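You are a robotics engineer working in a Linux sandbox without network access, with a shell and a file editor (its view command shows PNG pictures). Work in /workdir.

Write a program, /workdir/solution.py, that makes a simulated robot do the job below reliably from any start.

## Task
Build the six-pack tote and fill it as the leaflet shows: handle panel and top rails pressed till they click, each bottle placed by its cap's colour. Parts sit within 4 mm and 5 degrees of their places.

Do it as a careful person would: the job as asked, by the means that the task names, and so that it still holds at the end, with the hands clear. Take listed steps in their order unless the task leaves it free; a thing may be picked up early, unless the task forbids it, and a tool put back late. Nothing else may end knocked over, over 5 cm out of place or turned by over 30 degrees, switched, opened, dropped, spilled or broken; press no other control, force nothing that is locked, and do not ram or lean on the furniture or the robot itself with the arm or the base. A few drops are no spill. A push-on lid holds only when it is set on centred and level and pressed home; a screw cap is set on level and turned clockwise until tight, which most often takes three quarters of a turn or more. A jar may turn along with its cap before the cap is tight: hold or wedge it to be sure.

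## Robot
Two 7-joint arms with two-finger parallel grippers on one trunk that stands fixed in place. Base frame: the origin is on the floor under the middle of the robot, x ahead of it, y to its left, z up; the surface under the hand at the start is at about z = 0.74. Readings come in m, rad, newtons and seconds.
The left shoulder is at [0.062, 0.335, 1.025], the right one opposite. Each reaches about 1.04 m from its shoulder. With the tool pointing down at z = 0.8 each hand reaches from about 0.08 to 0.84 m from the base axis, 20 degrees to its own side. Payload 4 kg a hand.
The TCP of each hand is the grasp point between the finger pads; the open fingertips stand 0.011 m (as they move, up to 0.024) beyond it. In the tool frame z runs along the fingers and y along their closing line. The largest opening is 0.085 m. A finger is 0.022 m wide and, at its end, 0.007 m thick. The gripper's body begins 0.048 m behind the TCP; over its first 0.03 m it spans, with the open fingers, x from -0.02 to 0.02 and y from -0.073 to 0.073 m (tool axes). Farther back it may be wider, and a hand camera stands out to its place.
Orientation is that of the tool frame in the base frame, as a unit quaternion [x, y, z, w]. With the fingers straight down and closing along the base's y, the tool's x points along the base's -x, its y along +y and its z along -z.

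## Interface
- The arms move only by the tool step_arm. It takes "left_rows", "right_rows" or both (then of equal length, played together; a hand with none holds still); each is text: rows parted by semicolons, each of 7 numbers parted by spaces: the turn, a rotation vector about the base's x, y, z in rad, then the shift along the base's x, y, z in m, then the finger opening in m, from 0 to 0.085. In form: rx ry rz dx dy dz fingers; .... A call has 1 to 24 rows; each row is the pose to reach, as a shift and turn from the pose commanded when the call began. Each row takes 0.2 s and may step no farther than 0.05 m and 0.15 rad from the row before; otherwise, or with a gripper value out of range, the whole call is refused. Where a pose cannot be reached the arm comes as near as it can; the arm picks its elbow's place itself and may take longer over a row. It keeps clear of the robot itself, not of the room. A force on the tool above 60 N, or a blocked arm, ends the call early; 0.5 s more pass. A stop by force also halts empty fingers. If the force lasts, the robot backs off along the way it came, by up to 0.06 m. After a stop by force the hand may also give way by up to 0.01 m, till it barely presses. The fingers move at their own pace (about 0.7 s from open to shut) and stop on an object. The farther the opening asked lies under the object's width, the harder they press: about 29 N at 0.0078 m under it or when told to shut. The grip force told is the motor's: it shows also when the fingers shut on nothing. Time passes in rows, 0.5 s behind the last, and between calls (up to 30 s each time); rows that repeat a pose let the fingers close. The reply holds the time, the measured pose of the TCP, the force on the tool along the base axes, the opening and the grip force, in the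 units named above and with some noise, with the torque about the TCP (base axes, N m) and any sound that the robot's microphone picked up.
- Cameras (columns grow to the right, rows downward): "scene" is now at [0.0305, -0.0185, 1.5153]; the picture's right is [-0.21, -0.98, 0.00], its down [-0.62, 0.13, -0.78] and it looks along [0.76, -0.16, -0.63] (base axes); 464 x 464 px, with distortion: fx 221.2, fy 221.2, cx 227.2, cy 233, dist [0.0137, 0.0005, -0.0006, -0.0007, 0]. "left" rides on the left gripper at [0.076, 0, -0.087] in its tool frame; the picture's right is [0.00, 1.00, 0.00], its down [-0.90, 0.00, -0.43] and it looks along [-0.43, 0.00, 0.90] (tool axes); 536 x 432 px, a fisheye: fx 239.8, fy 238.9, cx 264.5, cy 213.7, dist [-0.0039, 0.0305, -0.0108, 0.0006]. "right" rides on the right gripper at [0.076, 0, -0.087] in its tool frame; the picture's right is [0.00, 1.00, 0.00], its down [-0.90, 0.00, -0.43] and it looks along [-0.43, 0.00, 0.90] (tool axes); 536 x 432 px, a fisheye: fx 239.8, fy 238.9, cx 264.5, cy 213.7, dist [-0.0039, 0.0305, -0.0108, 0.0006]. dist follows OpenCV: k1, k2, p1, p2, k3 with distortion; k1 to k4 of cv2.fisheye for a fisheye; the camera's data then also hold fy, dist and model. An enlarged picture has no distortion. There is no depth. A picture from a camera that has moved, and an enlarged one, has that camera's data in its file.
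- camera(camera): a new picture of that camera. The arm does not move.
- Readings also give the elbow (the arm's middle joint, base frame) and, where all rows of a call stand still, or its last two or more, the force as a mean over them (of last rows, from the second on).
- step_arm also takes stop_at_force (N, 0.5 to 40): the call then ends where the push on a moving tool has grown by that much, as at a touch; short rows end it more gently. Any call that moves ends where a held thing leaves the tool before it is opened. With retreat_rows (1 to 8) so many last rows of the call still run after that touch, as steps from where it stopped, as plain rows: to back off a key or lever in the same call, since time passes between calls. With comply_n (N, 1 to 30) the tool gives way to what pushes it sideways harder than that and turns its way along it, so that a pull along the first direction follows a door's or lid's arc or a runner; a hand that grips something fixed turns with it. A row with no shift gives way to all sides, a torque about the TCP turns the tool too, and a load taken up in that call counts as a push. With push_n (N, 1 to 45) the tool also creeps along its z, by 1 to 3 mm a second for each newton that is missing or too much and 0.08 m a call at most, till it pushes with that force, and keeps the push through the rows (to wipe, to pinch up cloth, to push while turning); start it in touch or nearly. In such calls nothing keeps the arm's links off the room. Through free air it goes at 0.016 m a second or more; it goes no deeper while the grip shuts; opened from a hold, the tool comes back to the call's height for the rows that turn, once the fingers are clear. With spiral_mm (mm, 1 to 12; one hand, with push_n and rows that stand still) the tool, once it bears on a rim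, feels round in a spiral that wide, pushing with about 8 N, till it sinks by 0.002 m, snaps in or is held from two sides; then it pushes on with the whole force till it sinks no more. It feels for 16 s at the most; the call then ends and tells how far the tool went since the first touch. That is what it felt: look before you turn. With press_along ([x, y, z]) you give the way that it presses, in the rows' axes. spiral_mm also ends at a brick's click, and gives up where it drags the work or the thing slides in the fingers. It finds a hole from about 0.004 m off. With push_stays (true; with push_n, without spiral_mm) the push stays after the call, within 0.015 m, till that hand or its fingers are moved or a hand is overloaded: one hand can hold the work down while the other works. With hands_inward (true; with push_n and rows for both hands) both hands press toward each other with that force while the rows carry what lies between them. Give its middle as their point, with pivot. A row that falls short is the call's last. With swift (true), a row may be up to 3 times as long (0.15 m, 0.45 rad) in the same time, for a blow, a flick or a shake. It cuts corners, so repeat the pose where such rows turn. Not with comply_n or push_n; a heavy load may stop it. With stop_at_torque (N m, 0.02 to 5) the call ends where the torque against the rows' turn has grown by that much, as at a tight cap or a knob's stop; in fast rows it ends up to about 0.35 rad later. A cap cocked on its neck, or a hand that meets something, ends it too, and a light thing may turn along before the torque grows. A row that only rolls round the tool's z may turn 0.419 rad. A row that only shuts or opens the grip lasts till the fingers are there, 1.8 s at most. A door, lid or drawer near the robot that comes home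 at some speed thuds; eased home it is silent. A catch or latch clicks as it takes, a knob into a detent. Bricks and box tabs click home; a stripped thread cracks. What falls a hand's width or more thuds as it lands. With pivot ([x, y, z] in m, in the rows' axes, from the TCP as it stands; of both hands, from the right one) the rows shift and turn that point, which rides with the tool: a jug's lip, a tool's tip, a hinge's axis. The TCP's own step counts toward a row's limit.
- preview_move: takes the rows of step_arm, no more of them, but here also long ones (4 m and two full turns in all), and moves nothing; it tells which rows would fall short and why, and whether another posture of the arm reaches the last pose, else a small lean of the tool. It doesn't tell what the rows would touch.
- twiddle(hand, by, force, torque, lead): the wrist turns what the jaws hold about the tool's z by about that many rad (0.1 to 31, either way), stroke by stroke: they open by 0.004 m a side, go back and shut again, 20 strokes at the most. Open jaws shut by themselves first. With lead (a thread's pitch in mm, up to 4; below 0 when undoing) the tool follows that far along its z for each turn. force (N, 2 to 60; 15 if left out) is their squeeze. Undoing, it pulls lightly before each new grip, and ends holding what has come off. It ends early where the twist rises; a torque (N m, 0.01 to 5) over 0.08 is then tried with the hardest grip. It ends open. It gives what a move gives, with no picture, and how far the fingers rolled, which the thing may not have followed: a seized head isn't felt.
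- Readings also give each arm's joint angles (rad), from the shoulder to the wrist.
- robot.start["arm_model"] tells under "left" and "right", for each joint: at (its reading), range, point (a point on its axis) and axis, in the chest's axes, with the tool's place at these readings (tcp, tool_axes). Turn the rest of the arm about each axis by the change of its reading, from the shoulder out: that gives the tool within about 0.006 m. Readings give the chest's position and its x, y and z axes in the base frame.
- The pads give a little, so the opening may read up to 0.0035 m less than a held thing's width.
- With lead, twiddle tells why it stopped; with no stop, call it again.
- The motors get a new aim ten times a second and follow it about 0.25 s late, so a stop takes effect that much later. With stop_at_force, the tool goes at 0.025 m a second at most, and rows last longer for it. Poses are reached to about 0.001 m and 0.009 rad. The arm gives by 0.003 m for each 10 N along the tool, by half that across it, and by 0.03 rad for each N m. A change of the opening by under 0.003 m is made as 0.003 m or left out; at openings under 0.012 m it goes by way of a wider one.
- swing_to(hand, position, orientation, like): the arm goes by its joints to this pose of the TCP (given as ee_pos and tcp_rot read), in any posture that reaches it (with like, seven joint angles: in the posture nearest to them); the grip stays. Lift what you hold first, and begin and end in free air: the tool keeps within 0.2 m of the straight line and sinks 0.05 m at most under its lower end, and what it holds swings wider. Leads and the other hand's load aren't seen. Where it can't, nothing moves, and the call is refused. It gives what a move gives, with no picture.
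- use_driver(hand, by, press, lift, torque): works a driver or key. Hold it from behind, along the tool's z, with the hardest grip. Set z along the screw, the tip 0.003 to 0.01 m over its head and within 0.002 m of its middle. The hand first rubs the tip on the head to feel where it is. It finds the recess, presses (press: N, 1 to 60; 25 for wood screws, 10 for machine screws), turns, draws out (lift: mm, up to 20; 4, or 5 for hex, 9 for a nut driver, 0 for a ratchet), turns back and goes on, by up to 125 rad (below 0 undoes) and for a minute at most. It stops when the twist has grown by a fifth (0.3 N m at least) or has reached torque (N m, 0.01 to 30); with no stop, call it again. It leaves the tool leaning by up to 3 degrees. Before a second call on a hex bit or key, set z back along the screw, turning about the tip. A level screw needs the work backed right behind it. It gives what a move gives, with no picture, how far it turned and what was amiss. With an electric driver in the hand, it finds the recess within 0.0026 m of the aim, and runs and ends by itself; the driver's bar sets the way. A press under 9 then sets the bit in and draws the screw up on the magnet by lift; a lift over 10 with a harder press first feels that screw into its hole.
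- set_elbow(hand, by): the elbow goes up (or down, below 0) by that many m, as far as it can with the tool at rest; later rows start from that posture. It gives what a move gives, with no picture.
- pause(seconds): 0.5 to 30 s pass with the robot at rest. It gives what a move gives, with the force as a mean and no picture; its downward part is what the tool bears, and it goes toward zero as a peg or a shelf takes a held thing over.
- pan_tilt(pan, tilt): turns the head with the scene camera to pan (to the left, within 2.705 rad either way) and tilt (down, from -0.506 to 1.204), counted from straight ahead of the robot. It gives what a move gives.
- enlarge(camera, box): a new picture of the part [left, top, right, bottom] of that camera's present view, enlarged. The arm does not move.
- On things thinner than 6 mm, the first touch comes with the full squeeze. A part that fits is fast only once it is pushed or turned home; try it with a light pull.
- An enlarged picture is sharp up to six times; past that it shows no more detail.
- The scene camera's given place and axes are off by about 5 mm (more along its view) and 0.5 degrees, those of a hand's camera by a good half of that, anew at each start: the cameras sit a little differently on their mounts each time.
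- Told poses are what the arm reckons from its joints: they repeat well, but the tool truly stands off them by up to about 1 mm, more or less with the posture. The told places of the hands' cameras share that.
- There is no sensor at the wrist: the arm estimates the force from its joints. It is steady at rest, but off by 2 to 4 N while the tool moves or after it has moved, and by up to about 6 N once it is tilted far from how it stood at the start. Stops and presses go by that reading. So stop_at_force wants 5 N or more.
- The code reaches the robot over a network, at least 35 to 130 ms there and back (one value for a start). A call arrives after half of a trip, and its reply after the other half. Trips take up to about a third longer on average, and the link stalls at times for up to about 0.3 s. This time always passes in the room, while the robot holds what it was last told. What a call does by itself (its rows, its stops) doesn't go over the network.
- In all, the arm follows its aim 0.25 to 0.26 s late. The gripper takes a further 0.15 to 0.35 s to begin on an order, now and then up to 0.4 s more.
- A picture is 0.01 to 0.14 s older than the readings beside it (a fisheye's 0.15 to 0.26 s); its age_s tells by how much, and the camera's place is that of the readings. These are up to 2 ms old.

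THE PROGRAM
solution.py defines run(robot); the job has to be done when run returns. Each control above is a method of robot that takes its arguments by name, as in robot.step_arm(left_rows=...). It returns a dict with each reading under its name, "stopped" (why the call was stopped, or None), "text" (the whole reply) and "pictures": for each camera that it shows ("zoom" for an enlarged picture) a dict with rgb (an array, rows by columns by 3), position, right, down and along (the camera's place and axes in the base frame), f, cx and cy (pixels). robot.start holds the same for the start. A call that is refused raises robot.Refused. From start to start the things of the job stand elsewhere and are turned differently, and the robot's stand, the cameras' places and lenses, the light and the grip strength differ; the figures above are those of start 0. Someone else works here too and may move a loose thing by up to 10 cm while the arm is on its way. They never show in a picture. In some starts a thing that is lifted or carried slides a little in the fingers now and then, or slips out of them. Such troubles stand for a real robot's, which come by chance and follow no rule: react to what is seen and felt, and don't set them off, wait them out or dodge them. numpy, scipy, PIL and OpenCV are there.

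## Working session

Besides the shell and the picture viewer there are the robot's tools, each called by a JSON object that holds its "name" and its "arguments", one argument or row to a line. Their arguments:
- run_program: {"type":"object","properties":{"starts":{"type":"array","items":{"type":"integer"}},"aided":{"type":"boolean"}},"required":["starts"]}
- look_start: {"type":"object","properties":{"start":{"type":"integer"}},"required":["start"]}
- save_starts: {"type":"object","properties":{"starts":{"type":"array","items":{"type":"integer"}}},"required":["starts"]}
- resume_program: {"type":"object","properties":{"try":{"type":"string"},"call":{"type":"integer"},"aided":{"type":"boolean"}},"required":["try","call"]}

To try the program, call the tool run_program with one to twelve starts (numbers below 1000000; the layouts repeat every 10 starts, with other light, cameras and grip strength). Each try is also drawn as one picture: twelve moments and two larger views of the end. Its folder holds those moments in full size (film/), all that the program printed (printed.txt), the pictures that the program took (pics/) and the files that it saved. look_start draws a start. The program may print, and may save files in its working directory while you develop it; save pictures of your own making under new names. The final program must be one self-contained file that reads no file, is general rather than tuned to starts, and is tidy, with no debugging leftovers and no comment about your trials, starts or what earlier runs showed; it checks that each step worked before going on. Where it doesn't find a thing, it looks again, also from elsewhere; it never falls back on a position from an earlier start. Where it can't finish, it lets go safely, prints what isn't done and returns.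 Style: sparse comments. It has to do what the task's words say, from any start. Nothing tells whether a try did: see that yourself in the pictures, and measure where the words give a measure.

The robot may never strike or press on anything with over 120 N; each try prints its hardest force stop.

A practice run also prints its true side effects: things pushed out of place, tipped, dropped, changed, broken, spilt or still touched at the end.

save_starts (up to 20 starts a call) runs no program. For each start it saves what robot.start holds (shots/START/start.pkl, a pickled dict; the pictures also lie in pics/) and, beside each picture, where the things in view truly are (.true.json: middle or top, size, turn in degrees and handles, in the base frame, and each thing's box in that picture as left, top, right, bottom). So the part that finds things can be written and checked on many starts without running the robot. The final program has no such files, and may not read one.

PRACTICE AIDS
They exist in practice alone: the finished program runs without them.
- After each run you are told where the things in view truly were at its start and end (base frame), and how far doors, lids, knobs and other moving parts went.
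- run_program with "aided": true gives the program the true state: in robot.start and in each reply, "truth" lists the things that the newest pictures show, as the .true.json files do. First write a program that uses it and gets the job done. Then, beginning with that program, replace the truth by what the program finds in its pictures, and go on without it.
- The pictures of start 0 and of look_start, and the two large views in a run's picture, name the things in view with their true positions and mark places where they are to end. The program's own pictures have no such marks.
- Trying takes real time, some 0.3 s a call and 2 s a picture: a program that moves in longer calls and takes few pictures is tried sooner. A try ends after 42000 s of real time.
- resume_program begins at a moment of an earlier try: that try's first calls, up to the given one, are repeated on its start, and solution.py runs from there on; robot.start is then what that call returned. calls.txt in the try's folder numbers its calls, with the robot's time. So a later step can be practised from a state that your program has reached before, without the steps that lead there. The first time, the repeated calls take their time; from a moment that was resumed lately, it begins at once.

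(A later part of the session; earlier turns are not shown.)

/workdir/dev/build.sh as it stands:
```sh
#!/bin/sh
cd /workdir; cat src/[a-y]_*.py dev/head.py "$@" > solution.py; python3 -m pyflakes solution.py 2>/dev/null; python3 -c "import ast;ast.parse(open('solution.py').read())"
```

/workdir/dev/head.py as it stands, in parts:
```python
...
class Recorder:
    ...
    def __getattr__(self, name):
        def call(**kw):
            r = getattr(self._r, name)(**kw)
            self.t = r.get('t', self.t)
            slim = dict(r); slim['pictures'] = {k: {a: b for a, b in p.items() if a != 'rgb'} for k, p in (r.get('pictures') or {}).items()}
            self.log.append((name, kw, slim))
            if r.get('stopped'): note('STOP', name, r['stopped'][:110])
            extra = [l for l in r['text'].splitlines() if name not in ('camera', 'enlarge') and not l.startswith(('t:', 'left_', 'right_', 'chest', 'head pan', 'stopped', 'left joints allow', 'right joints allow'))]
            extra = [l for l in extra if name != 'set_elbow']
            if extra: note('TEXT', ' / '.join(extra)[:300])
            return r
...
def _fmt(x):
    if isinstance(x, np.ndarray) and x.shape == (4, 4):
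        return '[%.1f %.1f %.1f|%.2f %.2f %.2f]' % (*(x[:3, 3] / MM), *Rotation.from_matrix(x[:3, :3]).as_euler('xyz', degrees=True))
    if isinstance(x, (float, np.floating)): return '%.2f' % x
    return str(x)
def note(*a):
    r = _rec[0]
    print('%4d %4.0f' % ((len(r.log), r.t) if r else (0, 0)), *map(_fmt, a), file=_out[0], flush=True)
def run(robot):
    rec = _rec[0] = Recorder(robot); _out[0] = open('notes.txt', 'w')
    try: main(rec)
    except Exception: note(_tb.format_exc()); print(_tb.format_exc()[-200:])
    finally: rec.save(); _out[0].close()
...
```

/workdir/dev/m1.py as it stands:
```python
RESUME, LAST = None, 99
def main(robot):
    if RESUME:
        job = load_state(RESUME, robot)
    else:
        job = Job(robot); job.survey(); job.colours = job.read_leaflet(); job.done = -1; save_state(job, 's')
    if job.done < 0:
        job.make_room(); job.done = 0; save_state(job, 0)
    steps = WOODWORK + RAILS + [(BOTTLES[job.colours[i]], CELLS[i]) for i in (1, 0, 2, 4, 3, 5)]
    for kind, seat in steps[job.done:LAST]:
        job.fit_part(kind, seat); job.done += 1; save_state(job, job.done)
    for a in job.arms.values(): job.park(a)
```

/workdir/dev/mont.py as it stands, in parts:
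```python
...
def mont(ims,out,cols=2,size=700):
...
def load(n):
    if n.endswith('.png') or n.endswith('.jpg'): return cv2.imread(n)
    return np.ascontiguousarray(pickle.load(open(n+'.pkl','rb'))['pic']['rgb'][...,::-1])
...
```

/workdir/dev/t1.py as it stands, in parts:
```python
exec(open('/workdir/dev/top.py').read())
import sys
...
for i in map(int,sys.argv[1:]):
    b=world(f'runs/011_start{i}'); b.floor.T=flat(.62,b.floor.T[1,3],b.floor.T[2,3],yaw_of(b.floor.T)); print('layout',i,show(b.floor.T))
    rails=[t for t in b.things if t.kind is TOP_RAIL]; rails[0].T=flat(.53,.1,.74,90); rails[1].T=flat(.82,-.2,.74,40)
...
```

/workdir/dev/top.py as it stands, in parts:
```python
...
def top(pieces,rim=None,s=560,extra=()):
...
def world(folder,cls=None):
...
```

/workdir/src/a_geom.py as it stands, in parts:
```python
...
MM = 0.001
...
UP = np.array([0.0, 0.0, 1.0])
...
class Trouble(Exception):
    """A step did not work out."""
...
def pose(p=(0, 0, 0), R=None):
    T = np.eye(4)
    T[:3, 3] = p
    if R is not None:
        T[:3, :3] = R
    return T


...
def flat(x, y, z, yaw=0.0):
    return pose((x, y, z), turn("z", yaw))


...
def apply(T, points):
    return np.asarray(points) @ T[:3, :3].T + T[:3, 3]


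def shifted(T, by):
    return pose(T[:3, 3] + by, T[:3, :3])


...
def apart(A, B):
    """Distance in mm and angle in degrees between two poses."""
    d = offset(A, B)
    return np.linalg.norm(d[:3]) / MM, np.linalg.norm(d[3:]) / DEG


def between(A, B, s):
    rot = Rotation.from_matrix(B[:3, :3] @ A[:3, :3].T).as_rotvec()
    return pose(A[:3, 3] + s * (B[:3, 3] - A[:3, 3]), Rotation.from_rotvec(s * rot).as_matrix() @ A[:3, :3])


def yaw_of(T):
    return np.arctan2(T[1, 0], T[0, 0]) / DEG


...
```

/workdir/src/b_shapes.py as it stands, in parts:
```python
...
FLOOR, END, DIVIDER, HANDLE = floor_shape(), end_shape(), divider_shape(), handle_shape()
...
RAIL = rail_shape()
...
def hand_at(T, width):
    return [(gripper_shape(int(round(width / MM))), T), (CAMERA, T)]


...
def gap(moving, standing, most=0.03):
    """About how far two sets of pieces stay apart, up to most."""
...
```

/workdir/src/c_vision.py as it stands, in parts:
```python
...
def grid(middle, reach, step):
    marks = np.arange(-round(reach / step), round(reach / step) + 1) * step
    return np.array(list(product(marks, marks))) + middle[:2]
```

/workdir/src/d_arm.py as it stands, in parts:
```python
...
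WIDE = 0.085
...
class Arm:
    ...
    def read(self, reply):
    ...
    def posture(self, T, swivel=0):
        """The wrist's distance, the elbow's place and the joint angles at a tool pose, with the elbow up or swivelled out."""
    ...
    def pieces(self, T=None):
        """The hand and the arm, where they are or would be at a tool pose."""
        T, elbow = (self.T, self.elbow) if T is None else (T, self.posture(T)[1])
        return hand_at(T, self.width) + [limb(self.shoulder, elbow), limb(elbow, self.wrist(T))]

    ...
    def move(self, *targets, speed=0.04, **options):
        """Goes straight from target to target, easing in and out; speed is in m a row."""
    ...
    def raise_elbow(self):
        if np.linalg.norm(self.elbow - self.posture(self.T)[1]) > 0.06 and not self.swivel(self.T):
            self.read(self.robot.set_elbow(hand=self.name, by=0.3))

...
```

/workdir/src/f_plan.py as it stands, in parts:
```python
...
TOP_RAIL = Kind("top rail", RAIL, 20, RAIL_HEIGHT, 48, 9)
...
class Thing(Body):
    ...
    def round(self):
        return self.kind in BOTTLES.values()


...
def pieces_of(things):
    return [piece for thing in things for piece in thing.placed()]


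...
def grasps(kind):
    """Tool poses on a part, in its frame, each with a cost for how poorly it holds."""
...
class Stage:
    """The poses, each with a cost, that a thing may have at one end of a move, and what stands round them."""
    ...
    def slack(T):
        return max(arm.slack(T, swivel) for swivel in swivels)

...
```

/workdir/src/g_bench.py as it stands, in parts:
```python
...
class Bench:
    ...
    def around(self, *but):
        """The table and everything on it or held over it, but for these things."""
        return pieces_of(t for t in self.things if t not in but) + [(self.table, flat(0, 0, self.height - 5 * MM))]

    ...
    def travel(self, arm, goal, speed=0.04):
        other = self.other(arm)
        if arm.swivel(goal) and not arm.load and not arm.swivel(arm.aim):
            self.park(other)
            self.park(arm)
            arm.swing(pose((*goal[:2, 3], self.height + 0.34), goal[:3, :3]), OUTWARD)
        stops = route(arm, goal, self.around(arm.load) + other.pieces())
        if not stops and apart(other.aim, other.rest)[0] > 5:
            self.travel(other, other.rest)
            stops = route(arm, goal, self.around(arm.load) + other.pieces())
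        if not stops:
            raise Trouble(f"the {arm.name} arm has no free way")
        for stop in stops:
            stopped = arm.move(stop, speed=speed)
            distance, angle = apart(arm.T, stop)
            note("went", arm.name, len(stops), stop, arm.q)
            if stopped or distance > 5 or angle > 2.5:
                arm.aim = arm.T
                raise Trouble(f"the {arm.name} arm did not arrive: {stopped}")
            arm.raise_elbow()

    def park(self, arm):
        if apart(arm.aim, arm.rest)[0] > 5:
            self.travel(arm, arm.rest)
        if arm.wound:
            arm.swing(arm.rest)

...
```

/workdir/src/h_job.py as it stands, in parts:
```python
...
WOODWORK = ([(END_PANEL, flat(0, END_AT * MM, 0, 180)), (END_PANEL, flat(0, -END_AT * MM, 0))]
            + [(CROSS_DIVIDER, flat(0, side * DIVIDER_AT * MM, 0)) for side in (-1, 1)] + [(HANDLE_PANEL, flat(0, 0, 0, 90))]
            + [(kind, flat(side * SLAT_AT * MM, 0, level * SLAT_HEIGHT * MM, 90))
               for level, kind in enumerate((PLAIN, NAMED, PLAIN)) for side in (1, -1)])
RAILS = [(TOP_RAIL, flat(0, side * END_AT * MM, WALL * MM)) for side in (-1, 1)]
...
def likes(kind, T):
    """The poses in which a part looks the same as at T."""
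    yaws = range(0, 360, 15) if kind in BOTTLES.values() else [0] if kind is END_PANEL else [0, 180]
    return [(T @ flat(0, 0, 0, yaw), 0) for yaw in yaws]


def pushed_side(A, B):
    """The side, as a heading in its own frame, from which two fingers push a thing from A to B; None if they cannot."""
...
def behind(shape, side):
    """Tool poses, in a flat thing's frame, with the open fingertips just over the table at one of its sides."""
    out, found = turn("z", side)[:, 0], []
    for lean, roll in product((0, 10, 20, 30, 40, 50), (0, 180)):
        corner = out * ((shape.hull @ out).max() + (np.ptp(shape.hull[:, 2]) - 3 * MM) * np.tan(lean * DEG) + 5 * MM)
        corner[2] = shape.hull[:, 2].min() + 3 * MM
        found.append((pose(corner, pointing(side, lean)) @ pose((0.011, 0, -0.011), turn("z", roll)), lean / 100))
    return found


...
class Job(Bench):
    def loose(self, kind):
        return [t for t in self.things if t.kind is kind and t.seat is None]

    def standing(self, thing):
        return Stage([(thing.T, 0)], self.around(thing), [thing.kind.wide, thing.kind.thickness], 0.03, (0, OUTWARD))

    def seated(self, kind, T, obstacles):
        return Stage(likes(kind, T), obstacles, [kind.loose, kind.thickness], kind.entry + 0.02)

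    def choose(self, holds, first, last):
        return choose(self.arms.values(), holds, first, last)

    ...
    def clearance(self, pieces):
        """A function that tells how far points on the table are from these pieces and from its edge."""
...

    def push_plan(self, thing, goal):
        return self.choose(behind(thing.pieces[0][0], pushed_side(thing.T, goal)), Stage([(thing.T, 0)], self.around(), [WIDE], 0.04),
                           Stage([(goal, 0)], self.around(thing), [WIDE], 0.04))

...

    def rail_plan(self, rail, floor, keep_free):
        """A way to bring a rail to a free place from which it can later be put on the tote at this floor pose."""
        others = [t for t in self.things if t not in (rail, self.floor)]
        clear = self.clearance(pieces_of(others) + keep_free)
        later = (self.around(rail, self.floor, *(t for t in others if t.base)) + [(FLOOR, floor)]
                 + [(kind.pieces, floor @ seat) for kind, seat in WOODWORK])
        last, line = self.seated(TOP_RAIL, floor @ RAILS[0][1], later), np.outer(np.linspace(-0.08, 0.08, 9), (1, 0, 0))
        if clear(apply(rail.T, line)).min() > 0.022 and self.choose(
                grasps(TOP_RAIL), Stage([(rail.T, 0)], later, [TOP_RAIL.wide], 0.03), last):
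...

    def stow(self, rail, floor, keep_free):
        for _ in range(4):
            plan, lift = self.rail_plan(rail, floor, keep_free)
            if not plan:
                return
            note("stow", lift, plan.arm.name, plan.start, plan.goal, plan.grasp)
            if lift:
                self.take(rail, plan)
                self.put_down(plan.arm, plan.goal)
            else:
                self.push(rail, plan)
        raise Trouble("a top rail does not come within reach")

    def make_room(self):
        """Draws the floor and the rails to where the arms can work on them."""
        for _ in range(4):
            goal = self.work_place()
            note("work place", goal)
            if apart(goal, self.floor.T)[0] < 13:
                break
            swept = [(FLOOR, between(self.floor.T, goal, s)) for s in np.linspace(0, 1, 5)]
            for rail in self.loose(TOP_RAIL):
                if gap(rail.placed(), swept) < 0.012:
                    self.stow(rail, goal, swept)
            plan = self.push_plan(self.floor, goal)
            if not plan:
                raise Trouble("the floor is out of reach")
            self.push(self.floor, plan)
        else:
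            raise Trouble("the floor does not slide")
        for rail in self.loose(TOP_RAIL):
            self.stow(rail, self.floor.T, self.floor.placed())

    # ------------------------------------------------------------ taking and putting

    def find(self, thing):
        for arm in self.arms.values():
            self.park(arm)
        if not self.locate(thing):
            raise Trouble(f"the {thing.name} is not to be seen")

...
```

View /tmp/m.png

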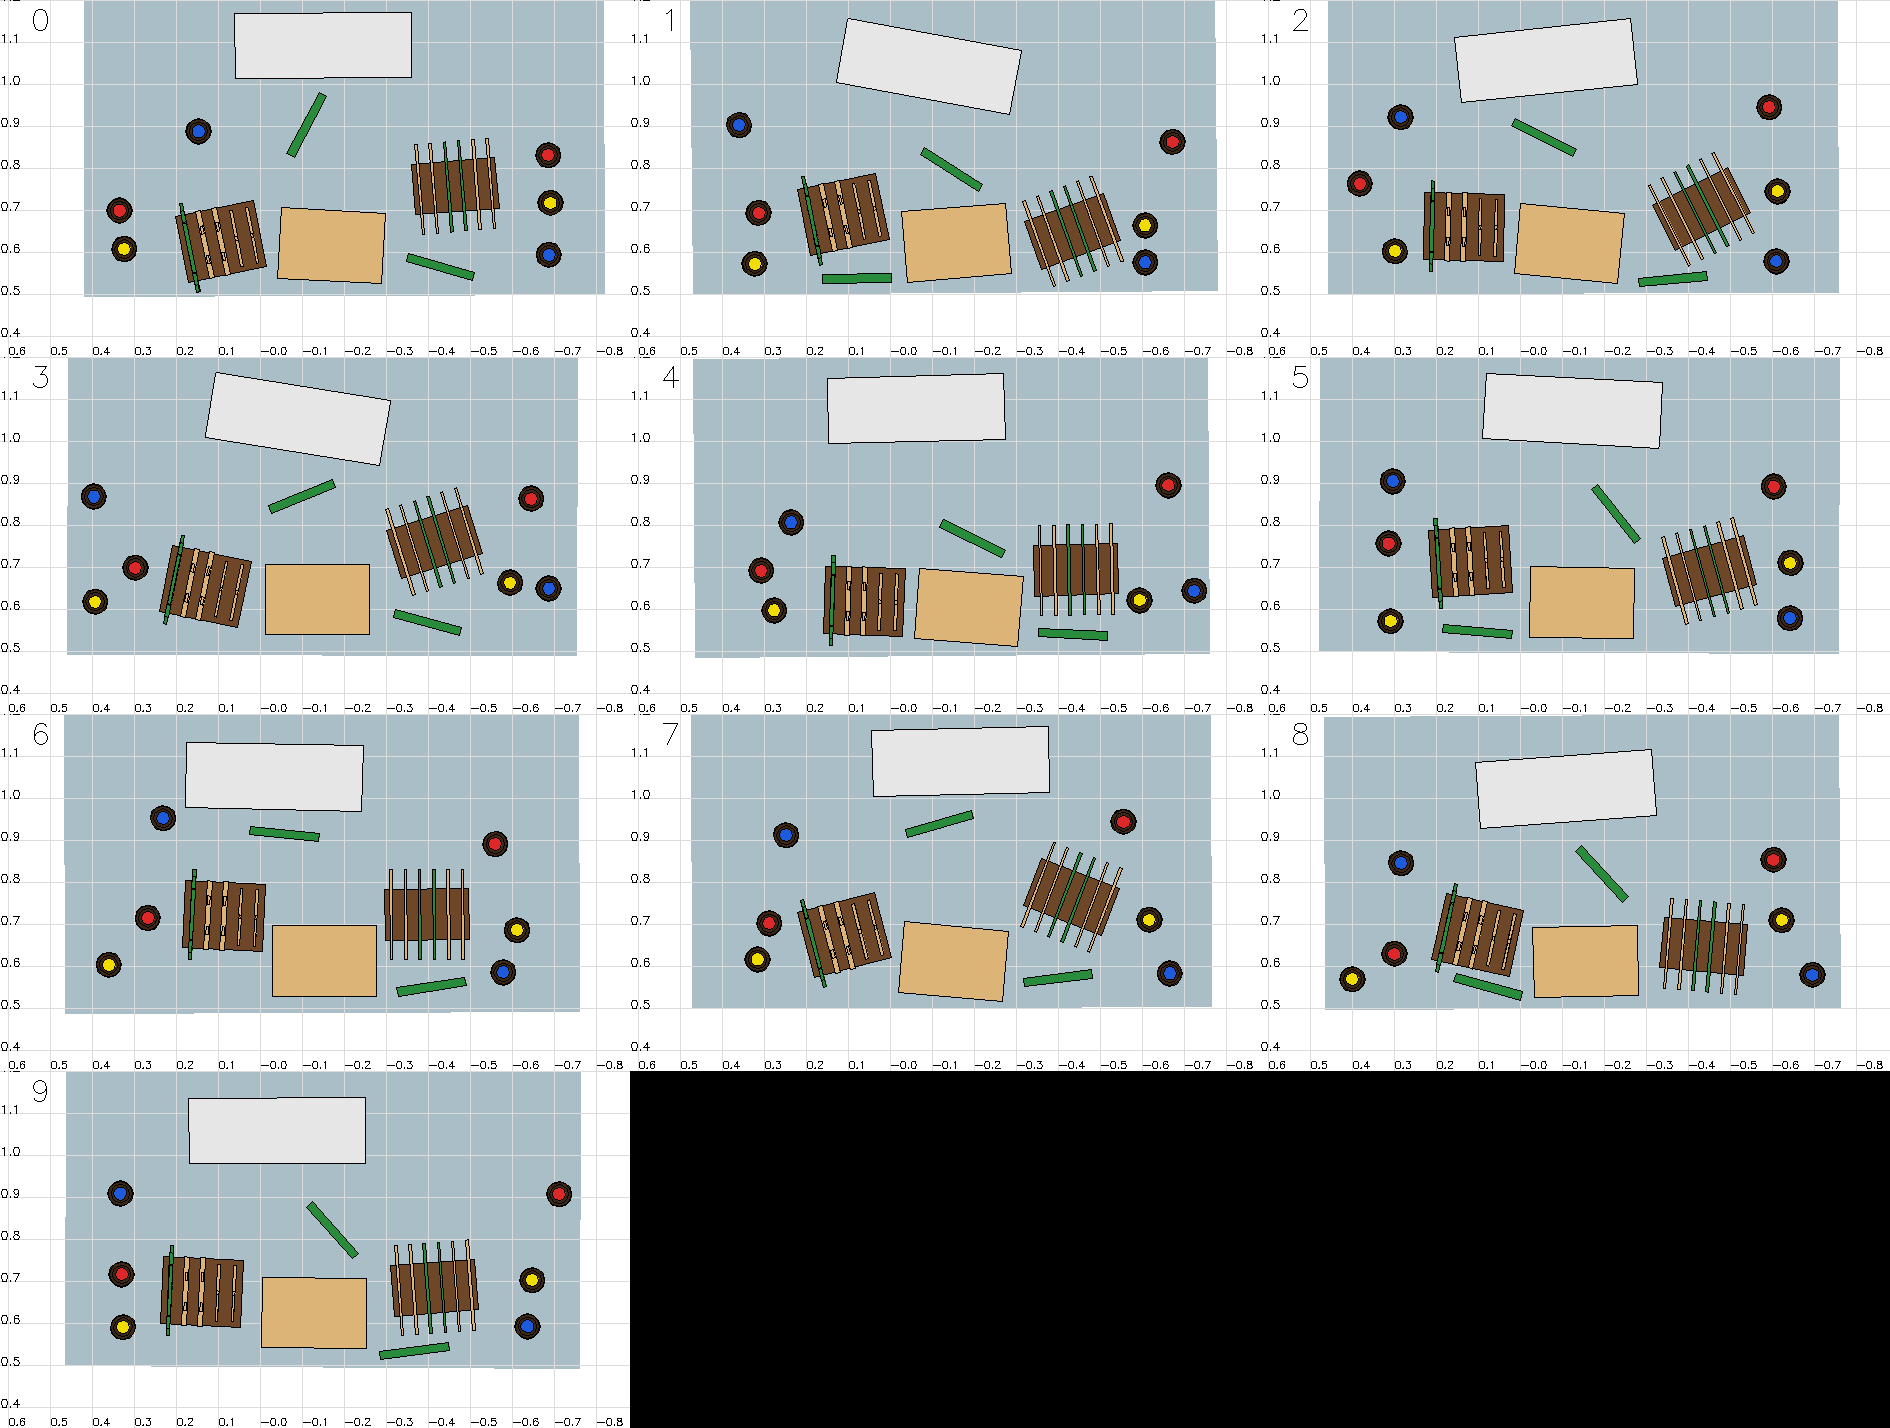

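```bash
cd /workdir; python3 - <<'E'
p='src/h_job.py'; s=open(p).read()
a=s.index('    def rail_plan'); b=s.index('    def make_room')
s=s[:a]+'''    def stow(self, rail, floor, keep_free):
        """Brings a rail to a free place from which it can later be put on the tote at this floor pose."""
        others = [t for t in self.things if t not in (rail, self.floor)]
        clear, line = self.clearance(pieces_of(others) + keep_free), np.outer(np.linspace(-0.08, 0.08, 9), (1, 0, 0))
        later = (self.around(rail, self.floor, *(t for t in others if t.base)) + [(FLOOR, floor)]
                 + [(kind.pieces, floor @ seat) for kind, seat in WOODWORK])
        last = self.seated(TOP_RAIL, floor @ RAILS[0][1], later)

        def onward(spots):
            plan = self.choose(grasps(TOP_RAIL), Stage(spots, later, [TOP_RAIL.wide], 0.03), last)
            note("onward", plan and (plan.cost, plan.arm.name, _fmt(plan.start), _fmt(plan.grasp)))
            return plan

        def lift(spots):
            here, table = self.standing(rail), Stage(spots[:40], self.around(rail), [TOP_RAIL.loose], 0.03)
            plan = self.choose(grasps(TOP_RAIL), here, table)
            for _ in range(8 if plan and plan.cost < 3 else 0):
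                then = onward(spots[:200])
                if not then:
                    break
                table.poses = likes(TOP_RAIL, then.start)
                plan = self.choose(grasps(TOP_RAIL), here, table)
                if plan:
                    return plan
                spots = [spot for spot in spots if apart(spot[0], then.start)[0] > 30 or apart(spot[0], then.start)[1] > 10]

        def draw_in(spots):
            spots = [T for T, _ in spots if pushed_side(rail.T, T) in (90, 270) and all(
                clear(apply(between(rail.T, T, s), line)).min() > 0.016 for s in (0.25, 0.5, 0.75))]
            spots.sort(key=lambda T: min(np.linalg.norm(apply(T, line[2:-2]) - arm.shoulder, axis=1).min() for arm in self.arms.values()))
            return next(filter(None, (self.push_plan(rail, T) for T in spots[:40])), None)

        for _ in range(5):
            plan = clear(apply(rail.T, line)).min() > 0.022 and onward([(rail.T, 0)])
            if plan and plan.cost < 1.5:
                return
            places, spots = grid(rail.T[:3, 3], 0.4, 0.016), []
            for angle in range(-90, 90, 10):
                R = flat(0, 0, self.height, yaw_of(rail.T) + angle)
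                rooms = clear(places[:, None] + apply(R, line)[:, :2]).min(1)
                spots += [(shifted(R, (*place, 0)), 2 * np.linalg.norm(place - rail.T[:2, 3]) + 20 * max(0.045 - room, 0) + abs(angle) / 200)
                          for place, room in zip(places, rooms) if room > 0.025 and place[0] < 0.88]
            spots.sort(key=lambda spot: spot[1])
            carry = lift([(T, cost) for T, cost in spots if apart(T, rail.T)[0] > 40])
            slide = not carry and draw_in(spots)
            if carry:
                self.take(rail, carry)
                self.put_down(carry.arm, carry.goal)
            elif slide:
                self.push(rail, slide)
            else:
                break
        if not plan:
            raise Trouble("a top rail does not come within reach")

'''+s[b:]
open(p,'w').write(s)
E
cat > dev/t2.py <<'E'
exec(open('/workdir/dev/top.py').read())
import sys
ims=[]
class J(Job):
    def take(self,t,p): self.h=t; print('   lift',t.name,p.arm.name,'%.2f'%p.cost,_fmt(p.start),_fmt(p.goal),_fmt(p.grasp))
    def put_down(self,a,T): self.h.T=T
    def push(self,t,p): t.T=p.goal; print('   push',t.name,p.arm.name,'%.2f'%p.cost,_fmt(p.start),_fmt(p.goal),_fmt(p.grasp))
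for i in map(int,sys.argv[2:]):
    b=world(f'runs/011_start{i}',J); t0=time.time(); print('layout',i)
    try: b.make_room()
    except Trouble as e: print('TROUBLE',e)
    print('%.0fs'%(time.time()-t0))
    im=top(pieces_of(b.things),b.rim,420); cv2.putText(im,str(i),(30,30),0,1,0); ims.append(im)
mont(ims,sys.argv[1],3,630)
E
python3 dev/t2.py /tmp/m.png 0 1 2 3 4 5 6 7 8 9 2>&1 | grep -v "work place" | sed 's/np.float64//; s/|[-0-9.]* [-0-9.]* \([-0-9.]*\]\)/|\1/; s/|[-0-9.]* [-0-9.]* \([-0-9.]*\] \[\)/|\1/; s/^ *0 *0 //' | cut -c1-150
```

```text
layout 0
onward ((1.0709126289275563), 'right', '[565.3 -427.1 739.7|73.46]', '[24.0 0.0 26.0|180.00 0.00 0.00]')
   lift top rail right 0.08 [549.3 -171.1 739.7|63.46] [565.3 -427.1 739.7|73.46] [0.0 0.0 26.0|180.00 0.00 0.00]
onward ((0.5079136035873517), 'right', '[565.3 -427.1 739.7|73.46]', '[24.0 0.0 26.0|180.00 0.00 0.00]')
   push floor right -0.32 [704.4 -184.6 755.8|-2.97] [616.4 -168.6 755.8|-2.97] [100.3 0.0 1.1|180.00 -20.00 0.00]
onward ((0.5079136035873517), 'right', '[565.3 -427.1 739.7|73.46]', '[24.0 0.0 26.0|180.00 0.00 0.00]')
onward ((1.6139023662254226), 'left', '[904.2 -109.1 739.6|-28.38]', '[-48.0 0.0 27.5|180.00 -40.00 0.00]')
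onward ((0.8165686341607856), 'right', '[824.2 -173.1 739.7|-18.38]', '[-40.0 0.0 27.9|180.00 -14.00 0.00]')
   lift top rail right 0.76 [904.2 -109.1 739.6|-28.38] [824.2 -173.1 739.7|-18.38] [-48.0 0.0 25.9|180.00 -50.00 0.00]
onward ((0.5616686585629345), 'right', '[824.2 -173.1 739.7|-18.38]', '[-40.0 0.0 27.9|180.00 -14.00 0.00]')
4s
layout 1
onward ((1.2745862758857196), 'right', '[538.0 80.7 739.7|-89.07]', '[-24.0 0.0 26.0|180.00 0.00 180.00]')
   lift top rail left 0.34 [570.0 -95.3 739.6|-89.07] [538.0 80.7 739.7|-89.07] [8.0 0.0 26.0|180.00 0.00 0.00]
onward ((0.7004433118879063), 'right', '[538.0 80.7 739.7|-89.07]', '[-24.0 0.0 26.0|180.00 0.00 180.00]')
   push floor right -0.42 [719.1 -163.8 755.7|4.66] [623.1 -155.8 755.7|4.66] [100.3 0.0 1.1|180.00 -20.00 0.00]
onward ((0.7004433118879063), 'right', '[538.0 80.7 739.7|-89.07]', '[-24.0 0.0 26.0|180.00 0.00 180.00]')
onward None
   push top rail right 1.36 [862.2 -160.6 739.6|77.39] [750.2 -176.6 739.7|87.39] [-0.0 -24.2 18.0|-180.00 -30.00 -90.00]
onward None
onward ((1.6503161075710329), 'right', '[798.2 -208.6 739.7|67.39]', '[-32.0 0.0 27.9|180.00 -14.00 0.00]')
   lift top rail right 0.46 [750.2 -176.6 739.7|87.39] [798.2 -208.6 739.7|67.39] [0.0 0.0 28.3|180.00 -30.00 0.00]
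onward ((1.4349384667561849), 'right', '[798.2 -208.6 739.7|67.39]', '[-32.0 0.0 27.9|180.00 -14.00 0.00]')
4s
layout 2
onward ((1.2088539369643636), 'right', '[536.5 -362.2 739.6|-84.88]', '[24.0 0.0 26.0|180.00 0.00 0.00]')
   lift top rail right 0.17 [536.5 -170.2 739.6|-84.88] [536.5 -362.2 739.6|95.12] [0.0 0.0 26.0|180.00 0.00 180.00]
onward ((0.524853925043437), 'right', '[536.5 -362.2 739.6|95.12]', '[-24.0 0.0 26.0|180.00 0.00 180.00]')
   push floor right -0.39 [709.9 -131.2 755.5|-5.48] [621.9 -115.2 755.5|-5.48] [100.3 0.0 1.1|180.00 -20.00 0.00]
onward ((0.524853925043437), 'right', '[536.5 -362.2 739.6|95.12]', '[-24.0 0.0 26.0|180.00 0.00 180.00]')
onward ((2.681064847003884), 'right', '[873.8 -54.7 739.6|62.83]', '[-48.0 0.0 27.5|180.00 -40.00 0.00]')
onward ((0.948752752616516), 'right', '[809.8 -70.7 739.6|42.83]', '[-40.0 0.0 27.9|180.00 -14.00 0.00]')
   lift top rail right 0.82 [873.8 -54.7 739.6|62.83] [809.8 -70.7 739.6|42.83] [-48.0 0.0 25.9|180.00 -50.00 0.00]
onward ((0.7168133725967509), 'right', '[809.8 -70.7 739.6|42.83]', '[-40.0 0.0 27.9|180.00 -14.00 0.00]')
4s
layout 3
onward ((1.013461133806387), 'right', '[569.6 -396.4 740.3|74.72]', '[24.0 0.0 26.0|180.00 0.00 0.00]')
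   lift top rail right 0.10 [569.6 -140.4 740.3|74.72] [569.6 -396.4 740.3|74.72] [0.0 0.0 26.0|180.00 0.00 0.00]
onward ((0.5014611338063872), 'right', '[569.6 -396.4 740.3|74.72]', '[24.0 0.0 26.0|180.00 0.00 0.00]')
   push floor right -0.44 [719.8 -150.4 756.1|-0.09] [623.8 -134.4 756.1|-0.09] [100.3 0.0 1.1|180.00 -20.00 0.00]
onward ((0.5014611338063872), 'right', '[569.6 -396.4 740.3|74.72]', '[24.0 0.0 26.0|180.00 0.00 0.00]')
onward ((2.5995521232305228), 'left', '[868.9 -98.4 740.2|-67.91]', '[-48.0 0.0 25.9|180.00 -50.00 0.00]')
onward ((1.238704632592636), 'left', '[820.9 -98.4 740.3|-57.91]', '[-32.0 0.0 27.5|180.00 -40.00 0.00]')
   lift top rail left 2.12 [868.9 -98.4 740.2|-67.91] [820.9 -98.4 740.3|-57.91] [-48.0 0.0 25.9|180.00 -50.00 0.00]
onward ((1.0927046325926362), 'left', '[820.9 -98.4 740.3|-57.91]', '[-32.0 0.0 27.5|180.00 -40.00 0.00]')
4s
layout 4
onward ((1.1456830813201273), 'right', '[541.4 -465.4 739.8|87.09]', '[-24.0 0.0 26.0|180.00 0.00 180.00]')
   lift top rail right 0.08 [573.4 -209.4 739.8|67.09] [541.4 -465.4 739.8|-92.91] [0.0 0.0 26.0|180.00 0.00 0.00]
onward ((0.48151255146486105), 'right', '[541.4 -465.4 739.8|-92.91]', '[24.0 0.0 26.0|180.00 0.00 0.00]')
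   push floor right -0.09 [740.3 -193.5 755.8|-4.48] [604.3 -185.5 755.8|-4.48] [100.3 0.0 1.1|180.00 -20.00 0.00]
onward ((0.48151255146486105), 'right', '[541.4 -465.4 739.8|-92.91]', '[24.0 0.0 26.0|180.00 0.00 0.00]')
onward None
   push top rail right 1.77 [912.5 -210.5 739.9|63.38] [720.5 -178.5 739.8|83.38] [-0.0 -24.4 18.5|-180.00 -50.00 -90.00]
onward None
onward ((1.0720970968592474), 'right', '[752.5 -210.5 739.8|83.38]', '[-24.0 0.0 27.2|180.00 -7.00 0.00]')
   lift top rail right 1.14 [720.5 -178.5 739.8|83.38] [752.5 -210.5 739.8|83.38] [0.0 0.0 27.2|180.00 -7.00 0.00]
onward ((0.9815874288673692), 'right', '[752.5 -210.5 739.8|83.38]', '[-24.0 0.0 27.2|180.00 -7.00 0.00]')
4s
layout 5
onward ((1.192332335180453), 'right', '[547.3 103.4 739.8|84.90]', '[24.0 0.0 26.0|180.00 0.00 0.00]')
   lift top rail left 0.10 [563.3 -72.6 739.8|74.90] [547.3 103.4 739.8|84.90] [0.0 0.0 26.0|180.00 0.00 180.00]
onward ((0.7888807826304609), 'right', '[547.3 103.4 739.8|84.90]', '[24.0 0.0 26.0|180.00 0.00 0.00]')
   push floor right -0.37 [711.8 -169.1 755.8|-0.68] [615.8 -145.1 755.8|-0.68] [100.3 0.0 1.1|180.00 -20.00 0.00]
onward ((0.7888807826304609), 'right', '[547.3 103.4 739.8|84.90]', '[24.0 0.0 26.0|180.00 0.00 0.00]')
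onward None
onward ((0.9488765038031295), 'right', '[779.1 -226.8 739.8|58.63]', '[-24.0 0.0 27.2|180.00 -7.00 0.00]')
   lift top rail right 1.36 [891.1 -226.8 739.8|58.63] [779.1 -226.8 739.8|58.63] [-24.0 0.0 25.9|180.00 -50.00 0.00]
onward ((0.7239464478272153), 'right', '[779.1 -226.8 739.8|58.63]', '[-24.0 0.0 27.2|180.00 -7.00 0.00]')
3s
layout 6
onward ((0.6303956705769427), 'right', '[552.2 -406.2 740.4|-81.03]', '[24.0 0.0 26.0|180.00 0.00 0.00]')
   lift top rail right 0.16 [568.2 -326.2 740.3|-81.03] [552.2 -406.2 740.4|-81.03] [0.0 0.0 26.0|180.00 0.00 0.00]
onward ((0.46722704614197363), 'right', '[552.2 -406.2 740.4|-81.03]', '[24.0 0.0 26.0|180.00 0.00 0.00]')
   push floor right -0.27 [733.0 -151.4 756.3|-0.10] [613.0 -151.4 756.3|-0.10] [100.3 0.0 1.1|180.00 -20.00 0.00]
onward ((0.46722704614197363), 'right', '[552.2 -406.2 740.4|-81.03]', '[24.0 0.0 26.0|180.00 0.00 0.00]')
onward None
   push top rail right 2.31 [915.6 -56.1 740.4|-95.97] [819.6 -56.1 740.4|-105.97] [0.0 24.4 18.5|180.00 -50.00 90.00]
onward None
onward ((0.7463034313984853), 'right', '[803.6 -104.1 740.4|-135.97]', '[32.0 0.0 27.9|180.00 -14.00 180.00]')
   lift top rail right 0.60 [819.6 -56.1 740.4|-105.97] [803.6 -104.1 740.4|-135.97] [16.0 0.0 25.9|180.00 -50.00 180.00]
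onward ((0.49511054627309714), 'right', '[803.6 -104.1 740.4|-135.97]', '[32.0 0.0 27.9|180.00 -14.00 180.00]')
4s
layout 7
onward ((0.8843060464782415), 'right', '[571.8 -398.2 739.6|-82.81]', '[24.0 0.0 26.0|180.00 0.00 0.00]')
   lift top rail right 0.19 [603.8 -206.2 739.4|-82.81] [571.8 -398.2 739.6|97.19] [0.0 0.0 26.0|180.00 0.00 180.00]
onward ((0.49500924453915807), 'right', '[571.8 -398.2 739.6|97.19]', '[-24.0 0.0 26.0|180.00 0.00 180.00]')
   push floor right 0.14 [747.6 -149.2 755.7|-5.17] [611.6 -149.2 755.7|-5.17] [100.3 0.0 1.1|180.00 -20.00 0.00]
onward ((0.49500924453915807), 'right', '[571.8 -398.2 739.6|97.19]', '[-24.0 0.0 26.0|180.00 0.00 180.00]')
onward None
TROUBLE a top rail does not come within reach
3s
layout 8
onward ((1.8685754023289085), 'right', '[552.1 77.7 739.6|74.23]', '[24.0 0.0 26.0|180.00 0.00 0.00]')
   lift top rail right 0.66 [584.1 -194.3 739.5|74.23] [552.1 77.7 739.6|74.23] [-48.0 0.0 26.0|180.00 0.00 0.00]
onward ((0.9608236194278355), 'right', '[552.1 77.7 739.6|74.23]', '[24.0 0.0 26.0|180.00 0.00 0.00]')
   push floor right -0.30 [732.2 -170.3 755.5|1.14] [612.2 -154.3 755.5|1.14] [100.3 0.0 1.1|180.00 -20.00 0.00]
onward ((0.9608236194278355), 'right', '[552.1 77.7 739.6|74.23]', '[24.0 0.0 26.0|180.00 0.00 0.00]')
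onward None
   push top rail right 0.66 [884.2 -225.1 739.5|82.77] [740.2 -225.1 739.6|72.77] [-0.0 -24.2 18.0|-180.00 -30.00 -90.00]
onward None
onward ((0.6968457662970775), 'right', '[788.2 -225.1 739.6|52.77]', '[-32.0 0.0 27.2|180.00 -7.00 0.00]')
   lift top rail right 0.14 [740.2 -225.1 739.6|72.77] [788.2 -225.1 739.6|52.77] [0.0 0.0 27.9|180.00 -14.00 0.00]
onward ((0.4881016226918453), 'right', '[788.2 -225.1 739.6|52.77]', '[-32.0 0.0 27.2|180.00 -7.00 0.00]')
4s
layout 9
onward ((1.2032073707342505), 'right', '[534.7 -365.7 740.4|-82.77]', '[24.0 0.0 26.0|180.00 0.00 0.00]')
   lift top rail right 0.40 [550.7 -157.7 740.3|-72.77] [534.7 -365.7 740.4|97.23] [0.0 0.0 26.0|180.00 0.00 180.00]
onward ((0.4959783774622162), 'right', '[534.7 -365.7 740.4|97.23]', '[-24.0 0.0 26.0|180.00 0.00 180.00]')
   push floor right -0.43 [696.9 -142.8 756.3|-0.40] [624.9 -126.8 756.3|-0.40] [100.3 0.0 1.1|180.00 -20.00 0.00]
onward ((0.4959783774622162), 'right', '[534.7 -365.7 740.4|97.23]', '[-24.0 0.0 26.0|180.00 0.00 180.00]')
onward None
onward ((0.7610526889435969), 'right', '[821.8 -186.1 740.4|41.98]', '[-32.0 0.0 27.9|180.00 -14.00 0.00]')
   lift top rail right 0.83 [885.8 -170.1 740.4|61.98] [821.8 -186.1 740.4|41.98] [-48.0 0.0 25.9|180.00 -50.00 0.00]
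onward ((0.5291133089238318), 'right', '[821.8 -186.1 740.4|41.98]', '[-32.0 0.0 27.9|180.00 -14.00 0.00]')
3s
```

```bash
cd /workdir; python3 - <<'E'
p='src/h_job.py'; s=open(p).read()
a=s.index('    def push_plan'); b=s.index('    def push(')
s=s[:a]+'''    def push_plan(self, thing, goals):
        """The best push to one of these goals, from the side that suits the first of them."""
        side = pushed_side(thing.T, goals[0][0])
        goals = [(T, cost) for T, cost in goals if pushed_side(thing.T, T) == side]
        return self.choose(behind(thing.pieces[0][0], side), Stage([(thing.T, 0)], self.around(), [WIDE], 0.04),
                           Stage(goals, self.around(thing), [WIDE], 0.04))

'''+s[b:]
a=s.index('        def draw_in'); b=s.index('        for _ in range(5):\n            plan = clear')
s=s[:a]+'''        def draw_in(spots):
            goals = [(T, 8 * min(np.linalg.norm(apply(T, line[2:-2]) - arm.shoulder, axis=1).min() for arm in self.arms.values()))
                     for T, _ in spots if pushed_side(rail.T, T) in (90, 270) and apart(T, rail.T)[0] > 30
                     and all(clear(apply(between(rail.T, T, s), line)).min() > 0.02 for s in (0.25, 0.5, 0.75))]
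            return goals and self.push_plan(rail, sorted(goals, key=lambda goal: goal[1])[:150])

'''+s[b:]
s=s.replace("self.push_plan(self.floor, goal)","self.push_plan(self.floor, [(goal, 0)])").replace("product((0, 10, 20, 30, 40, 50), (0, 180))","product((0, 10, 20, 30, 40, 50, 57), (0, 180))")
s=s.replace('''            plan = self.choose(grasps(TOP_RAIL), Stage(spots, later, [TOP_RAIL.wide], 0.03), last)
            note("onward", plan and (plan.cost, plan.arm.name, _fmt(plan.start), _fmt(plan.grasp)))
            return plan
''','''            return self.choose(grasps(TOP_RAIL), Stage(spots, later, [TOP_RAIL.wide], 0.03), last)
''').replace("plan.cost < 3 else 0","plan.cost < 2.5 else 0")
open(p,'w').write(s)
E
python3 dev/t2.py /tmp/m.png 1 3 4 6 7 8 2>&1 | grep -v "work place\|push floor" | sed 's/ 7[34][0-9]\.[0-9]|[-0-9.]* [-0-9.]* / /g; s/^ *0 *0 //' | cut -c1-150
```

```text
layout 1
   lift top rail left 0.34 [570.0 -95.3 -89.07] [538.0 80.7 -89.07] [8.0 0.0 26.0|180.00 0.00 0.00]
   push top rail right 6.39 [862.2 -160.6 77.39] [782.2 -144.6 57.39] [-0.0 -23.9 18.5|-180.00 -40.00 -90.00]
   lift top rail right 0.13 [782.2 -144.6 57.39] [814.2 -176.6 47.39] [0.0 0.0 28.3|180.00 -21.00 0.00]
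4s
layout 3
   lift top rail right 0.10 [569.6 -140.4 74.72] [569.6 -396.4 74.72] [0.0 0.0 26.0|180.00 0.00 0.00]
   lift top rail left 2.12 [868.9 -98.4 -67.91] [820.9 -98.4 -57.91] [-48.0 0.0 25.9|180.00 -50.00 0.00]
4s
layout 4
   lift top rail right 0.08 [573.4 -209.4 67.09] [541.4 -465.4 -92.91] [0.0 0.0 26.0|180.00 0.00 0.00]
   push top rail right 6.30 [912.5 -210.5 63.38] [736.5 -194.5 73.38] [-0.0 -24.4 18.5|-180.00 -50.00 -90.00]
   lift top rail right 0.15 [736.5 -194.5 73.38] [768.5 -162.5 63.38] [0.0 0.0 27.9|180.00 -14.00 0.00]
4s
layout 6
   lift top rail right 0.16 [568.2 -326.2 -81.03] [552.2 -406.2 -81.03] [0.0 0.0 26.0|180.00 0.00 0.00]
   push top rail right 7.78 [915.6 -56.1 -95.97] [851.6 -56.1 -95.97] [0.0 25.6 18.2|180.00 -57.00 90.00]
   push top rail right 6.77 [851.6 -56.1 -95.97] [819.6 -56.1 -105.97] [0.0 23.9 18.5|180.00 -40.00 90.00]
   lift top rail right 0.60 [819.6 -56.1 -105.97] [803.6 -104.1 -135.97] [16.0 0.0 25.9|180.00 -50.00 180.00]
4s
layout 7
   lift top rail right 0.19 [603.8 -206.2 -82.81] [571.8 -398.2 97.19] [0.0 0.0 26.0|180.00 0.00 180.00]
TROUBLE a top rail does not come within reach
3s
layout 8
TROUBLE a top rail does not come within reach
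1s
```

```bash
cd /workdir; python3 - <<'E'
p='src/h_job.py'; s=open(p).read()
s=s.replace('''            plan = self.choose(grasps(TOP_RAIL), here, table)
            for _ in range(8 if plan and plan.cost < 2.5 else 0):''','''            for _ in range(8 if self.choose(grasps(TOP_RAIL), here, table) else 0):''')
s=s.replace('''            slide = not carry and draw_in(spots)
            if carry:
                self.take(rail, carry)
                self.put_down(carry.arm, carry.goal)
            elif slide:
                self.push(rail, slide)
''','''            slide = (not carry or carry.cost > 2) and draw_in(spots)
            if slide:
                self.push(rail, slide)
            elif carry:
                self.take(rail, carry)
                self.put_down(carry.arm, carry.goal)
''')
open(p,'w').write(s)
E
cat > /tmp/d.py <<'E'
exec(open('/workdir/dev/top.py').read())
b=world('runs/011_start7',Job); b.floor.T=flat(.6116,-.149,.7557,-5.17)
r=max(b.loose(TOP_RAIL),key=lambda t:t.T[0,3]); print(_fmt(r.T))
for side in (90,270):
  for g,c in behind(RAIL,side)[::2]:
    T=r.T@g
    print(side,_fmt(T),[(round(a.slack(T)/MM),round(a.slack(shifted(T,.04*UP))/MM), round(a.posture(T)[0]/MM)) for a in b.arms.values()],round(gap(hand_at(T,WIDE),b.around())/MM,1))
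E
python3 /tmp/d.py
```

```text
[939.3 -115.4 739.4|-0.02 0.01 -74.69]
90 [964.4 -108.5 753.4|-179.99 0.02 15.31] [(-280, -282, 1005), (-206, -209, 931)] 5.0
90 [963.9 -108.6 755.2|-179.99 -9.98 15.31] [(-240, -242, 965), (-152, -154, 877)] 4.9
90 [963.3 -108.8 756.5|-179.99 -19.98 15.31] [(-202, -204, 927), (-99, -101, 824)] 4.7
90 [962.7 -109.0 757.4|-179.99 -29.98 15.31] [(-168, -169, 893), (-49, -50, 774)] 4.3
90 [962.4 -109.0 757.9|-179.99 -39.98 15.31] [(-139, -139, 864), (-5, -4, 730)] 3.8
90 [962.8 -108.9 757.9|-179.99 -49.98 15.30] [(-118, -116, 843), (-13, -6, 695)] 3.2
90 [964.0 -108.6 757.6|-179.99 -56.98 15.30] [(-108, -105, 833), (-38, -41, 678)] 2.7
270 [914.2 -122.2 753.4|179.99 -0.02 -164.69] [(-242, -244, 967), (-154, -157, 879)] 5.0
270 [914.7 -122.1 755.2|179.99 -10.02 -164.69] [(-281, -284, 1006), (-208, -210, 933)] 4.9
270 [915.3 -121.9 756.5|179.99 -20.02 -164.69] [(-321, -323, 1046), (-260, -262, 985)] 4.7
270 [915.9 -121.8 757.5|179.99 -30.02 -164.69] [(-360, -360, 1085), (-310, -311, 1035)] 4.3
270 [916.2 -121.7 757.9|179.99 -40.02 -164.68] [(-396, -395, 1121), (-355, -354, 1080)] -1.1
270 [915.8 -121.8 757.9|179.99 -50.02 -164.68] [(-428, -426, 1153), (-394, -392, 1119)] -1.9
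270 [914.6 -122.1 757.6|179.99 -57.02 -164.68] [(-447, -445, 1172), (-417, -415, 1142)] -1.5
```

```bash
cd /workdir; python3 - <<'E'
p='src/h_job.py'; s=open(p).read()
s=s.replace("product((0, 10, 20, 30, 40, 50, 57), (0, 180))","product((0, 10, 20, 30, *range(35, 57, 3)), (0, 180))")
s=s.replace('''Stage([(thing.T, 0)], self.around(), [WIDE], 0.04),
                           Stage(goals, self.around(thing), [WIDE], 0.04))''','''Stage([(thing.T, 0)], self.around(), [WIDE], 0.04),
                           Stage(goals, self.around(thing), [WIDE], 0.04))''')
open(p,'w').write(s)
E
python3 dev/t2.py /tmp/m.png 3 6 7 8 2>&1 | grep -v "work place\|push floor" | sed 's/ 7[34][0-9]\.[0-9]|[-0-9.]* [-0-9.]* / /g; s/^ *0 *0 //' | cut -c1-150; grep -n "held thing" -r runs/013_start3/notes.txt | head -1; python3 - <<'E'
import pickle
d=pickle.load(open('/workdir/runs/013_start3/log.pkl','rb'))
print(d['log'][80][2]['text'][:1500])
E
```

```text
layout 3
   lift top rail right 0.10 [569.6 -140.4 74.72] [569.6 -396.4 74.72] [0.0 0.0 26.0|180.00 0.00 0.00]
   push top rail right 6.34 [868.9 -98.4 -67.91] [788.9 -162.4 -47.91] [0.0 24.0 18.3|180.00 -35.00 90.00]
   lift top rail right 0.37 [788.9 -162.4 -47.91] [820.9 -226.4 -27.91] [0.0 0.0 28.3|180.00 -30.00 0.00]
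5s
layout 6
   lift top rail right 0.16 [568.2 -326.2 -81.03] [552.2 -406.2 -81.03] [0.0 0.0 26.0|180.00 0.00 0.00]
   push top rail right 7.87 [915.6 -56.1 -95.97] [851.6 -56.1 -95.97] [0.0 25.4 18.3|180.00 -56.00 90.00]
   push top rail right 6.75 [851.6 -56.1 -95.97] [819.6 -56.1 -105.97] [0.0 23.9 18.4|180.00 -38.00 90.00]
   lift top rail right 0.60 [819.6 -56.1 -105.97] [803.6 -104.1 -135.97] [16.0 0.0 25.9|180.00 -50.00 180.00]
4s
layout 7
   lift top rail right 0.19 [603.8 -206.2 -82.81] [571.8 -398.2 97.19] [0.0 0.0 26.0|180.00 0.00 180.00]
   push top rail right 7.00 [939.3 -115.4 -74.69] [779.3 -227.4 -44.69] [0.0 24.0 18.6|180.00 -44.00 90.00]
3s
layout 8
   lift top rail right 0.66 [584.1 -194.3 74.23] [552.1 77.7 74.23] [-48.0 0.0 26.0|180.00 0.00 0.00]
   push top rail right 5.98 [884.2 -225.1 82.77] [772.2 -209.1 62.77] [-0.0 -24.0 18.3|-180.00 -35.00 -90.00]
3s
57:  81  123 STOP step_arm stopped in row 4 (right hand): the held thing left the tool; the commanded pose is now the measured one
t: 122.9
left_ee_pos: [0.3997, 0.6, 1.1502]
left_tcp_rot: [0.938, 0.299, 0.166, -0.051]
left_ft_force: [-0.3, 0.7, -1.0]
left_ft_torque: [-0.08, -0.13, -0.02]
left_gripper_width: 0.0853
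left_grasp_force: 0.1
left_joint angles: [0.209, 0.019, 0.941, 1.573, -0.059, 1.211, 0.12]
left_elbow: [0.074, 0.3351, 1.4451]
right_ee_pos: [0.6337, -0.1338, 0.7947]
right_tcp_rot: [0.996, 0.0, 0.088, -0.003]
right_ft_force: [-0.5, 0.1, -0.6]
right_ft_torque: [0.08, 0.12, 0.22]
right_gripper_width: 0.0853
right_grasp_force: 0.1
right_joint angles: [0.557, 0.864, 0.36, 1.442, -0.332, 0.724, -0.106]
right_elbow: [0.3361, -0.165, 1.2971]
right joints allow a turn about the tool's z of: [3.491, -4.014]
chest position: [0.0, -0.0001, 1.0247]
chest axes: [[1.0, 0.0, 0.0], [0.0, 1.0, 0.0], [0.0, 0.0, 1.0]]
head pan, tilt: [-0.168, 0.757]
stopped in row 4 (right hand): the held thing left the tool; the commanded pose is now the measured one
```

```bash
cd /workdir; python3 - <<'E'
p='src/g_bench.py'; s=open(p).read()
a=s.index('        for stop in stops:\n            stopped'); b=s.index('    def park')
s=s[:a]+'''        for stop in stops:
            for last_try in (False, True):
                stopped = arm.move(stop, speed=speed)
                distance, angle = apart(arm.T, stop)
                if not stopped and distance < 3.5 and angle < 2:
                    break
                note("missed", arm.name, distance, angle, stop, arm.q)
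                arm.aim = arm.T
                if stopped or last_try:
                    raise Trouble(f"the {arm.name} arm did not arrive: {stopped}")
            arm.raise_elbow()

'''+s[b:]
open(p,'w').write(s)
p='dev/head.py'; s=open(p).read()
s=s.replace("except Exception: note(_tb.format_exc()); print(_tb.format_exc()[-200:])","except Exception as e:\n        note(_tb.format_exc() if not isinstance(e, Trouble) else 'TROUBLE ' + str(e)); print(repr(e)[:100])")
s=s.replace("note('STOP', name, r['stopped'][:110])","note('STOP', r['stopped'][8:75])")
s=s.replace("    if isinstance(x, (float, np.floating))","    if isinstance(x, str) and x.startswith('stopped in'): return 'stopped'\n    if isinstance(x, (float, np.floating))")
open(p,'w').write(s)
E
cat > dev/n.sh <<'E'
#!/bin/sh
# n.sh run start [from-pattern] [exclude]
sed -n "/${3:-STATE s}/,\$p" /workdir/runs/$1_start$2/notes.txt | grep -v "${4:-zzzz}" | cut -c1-170
E
chmod +x dev/n.sh; dev/build.sh dev/m1.py
```

```text
(no output)
```

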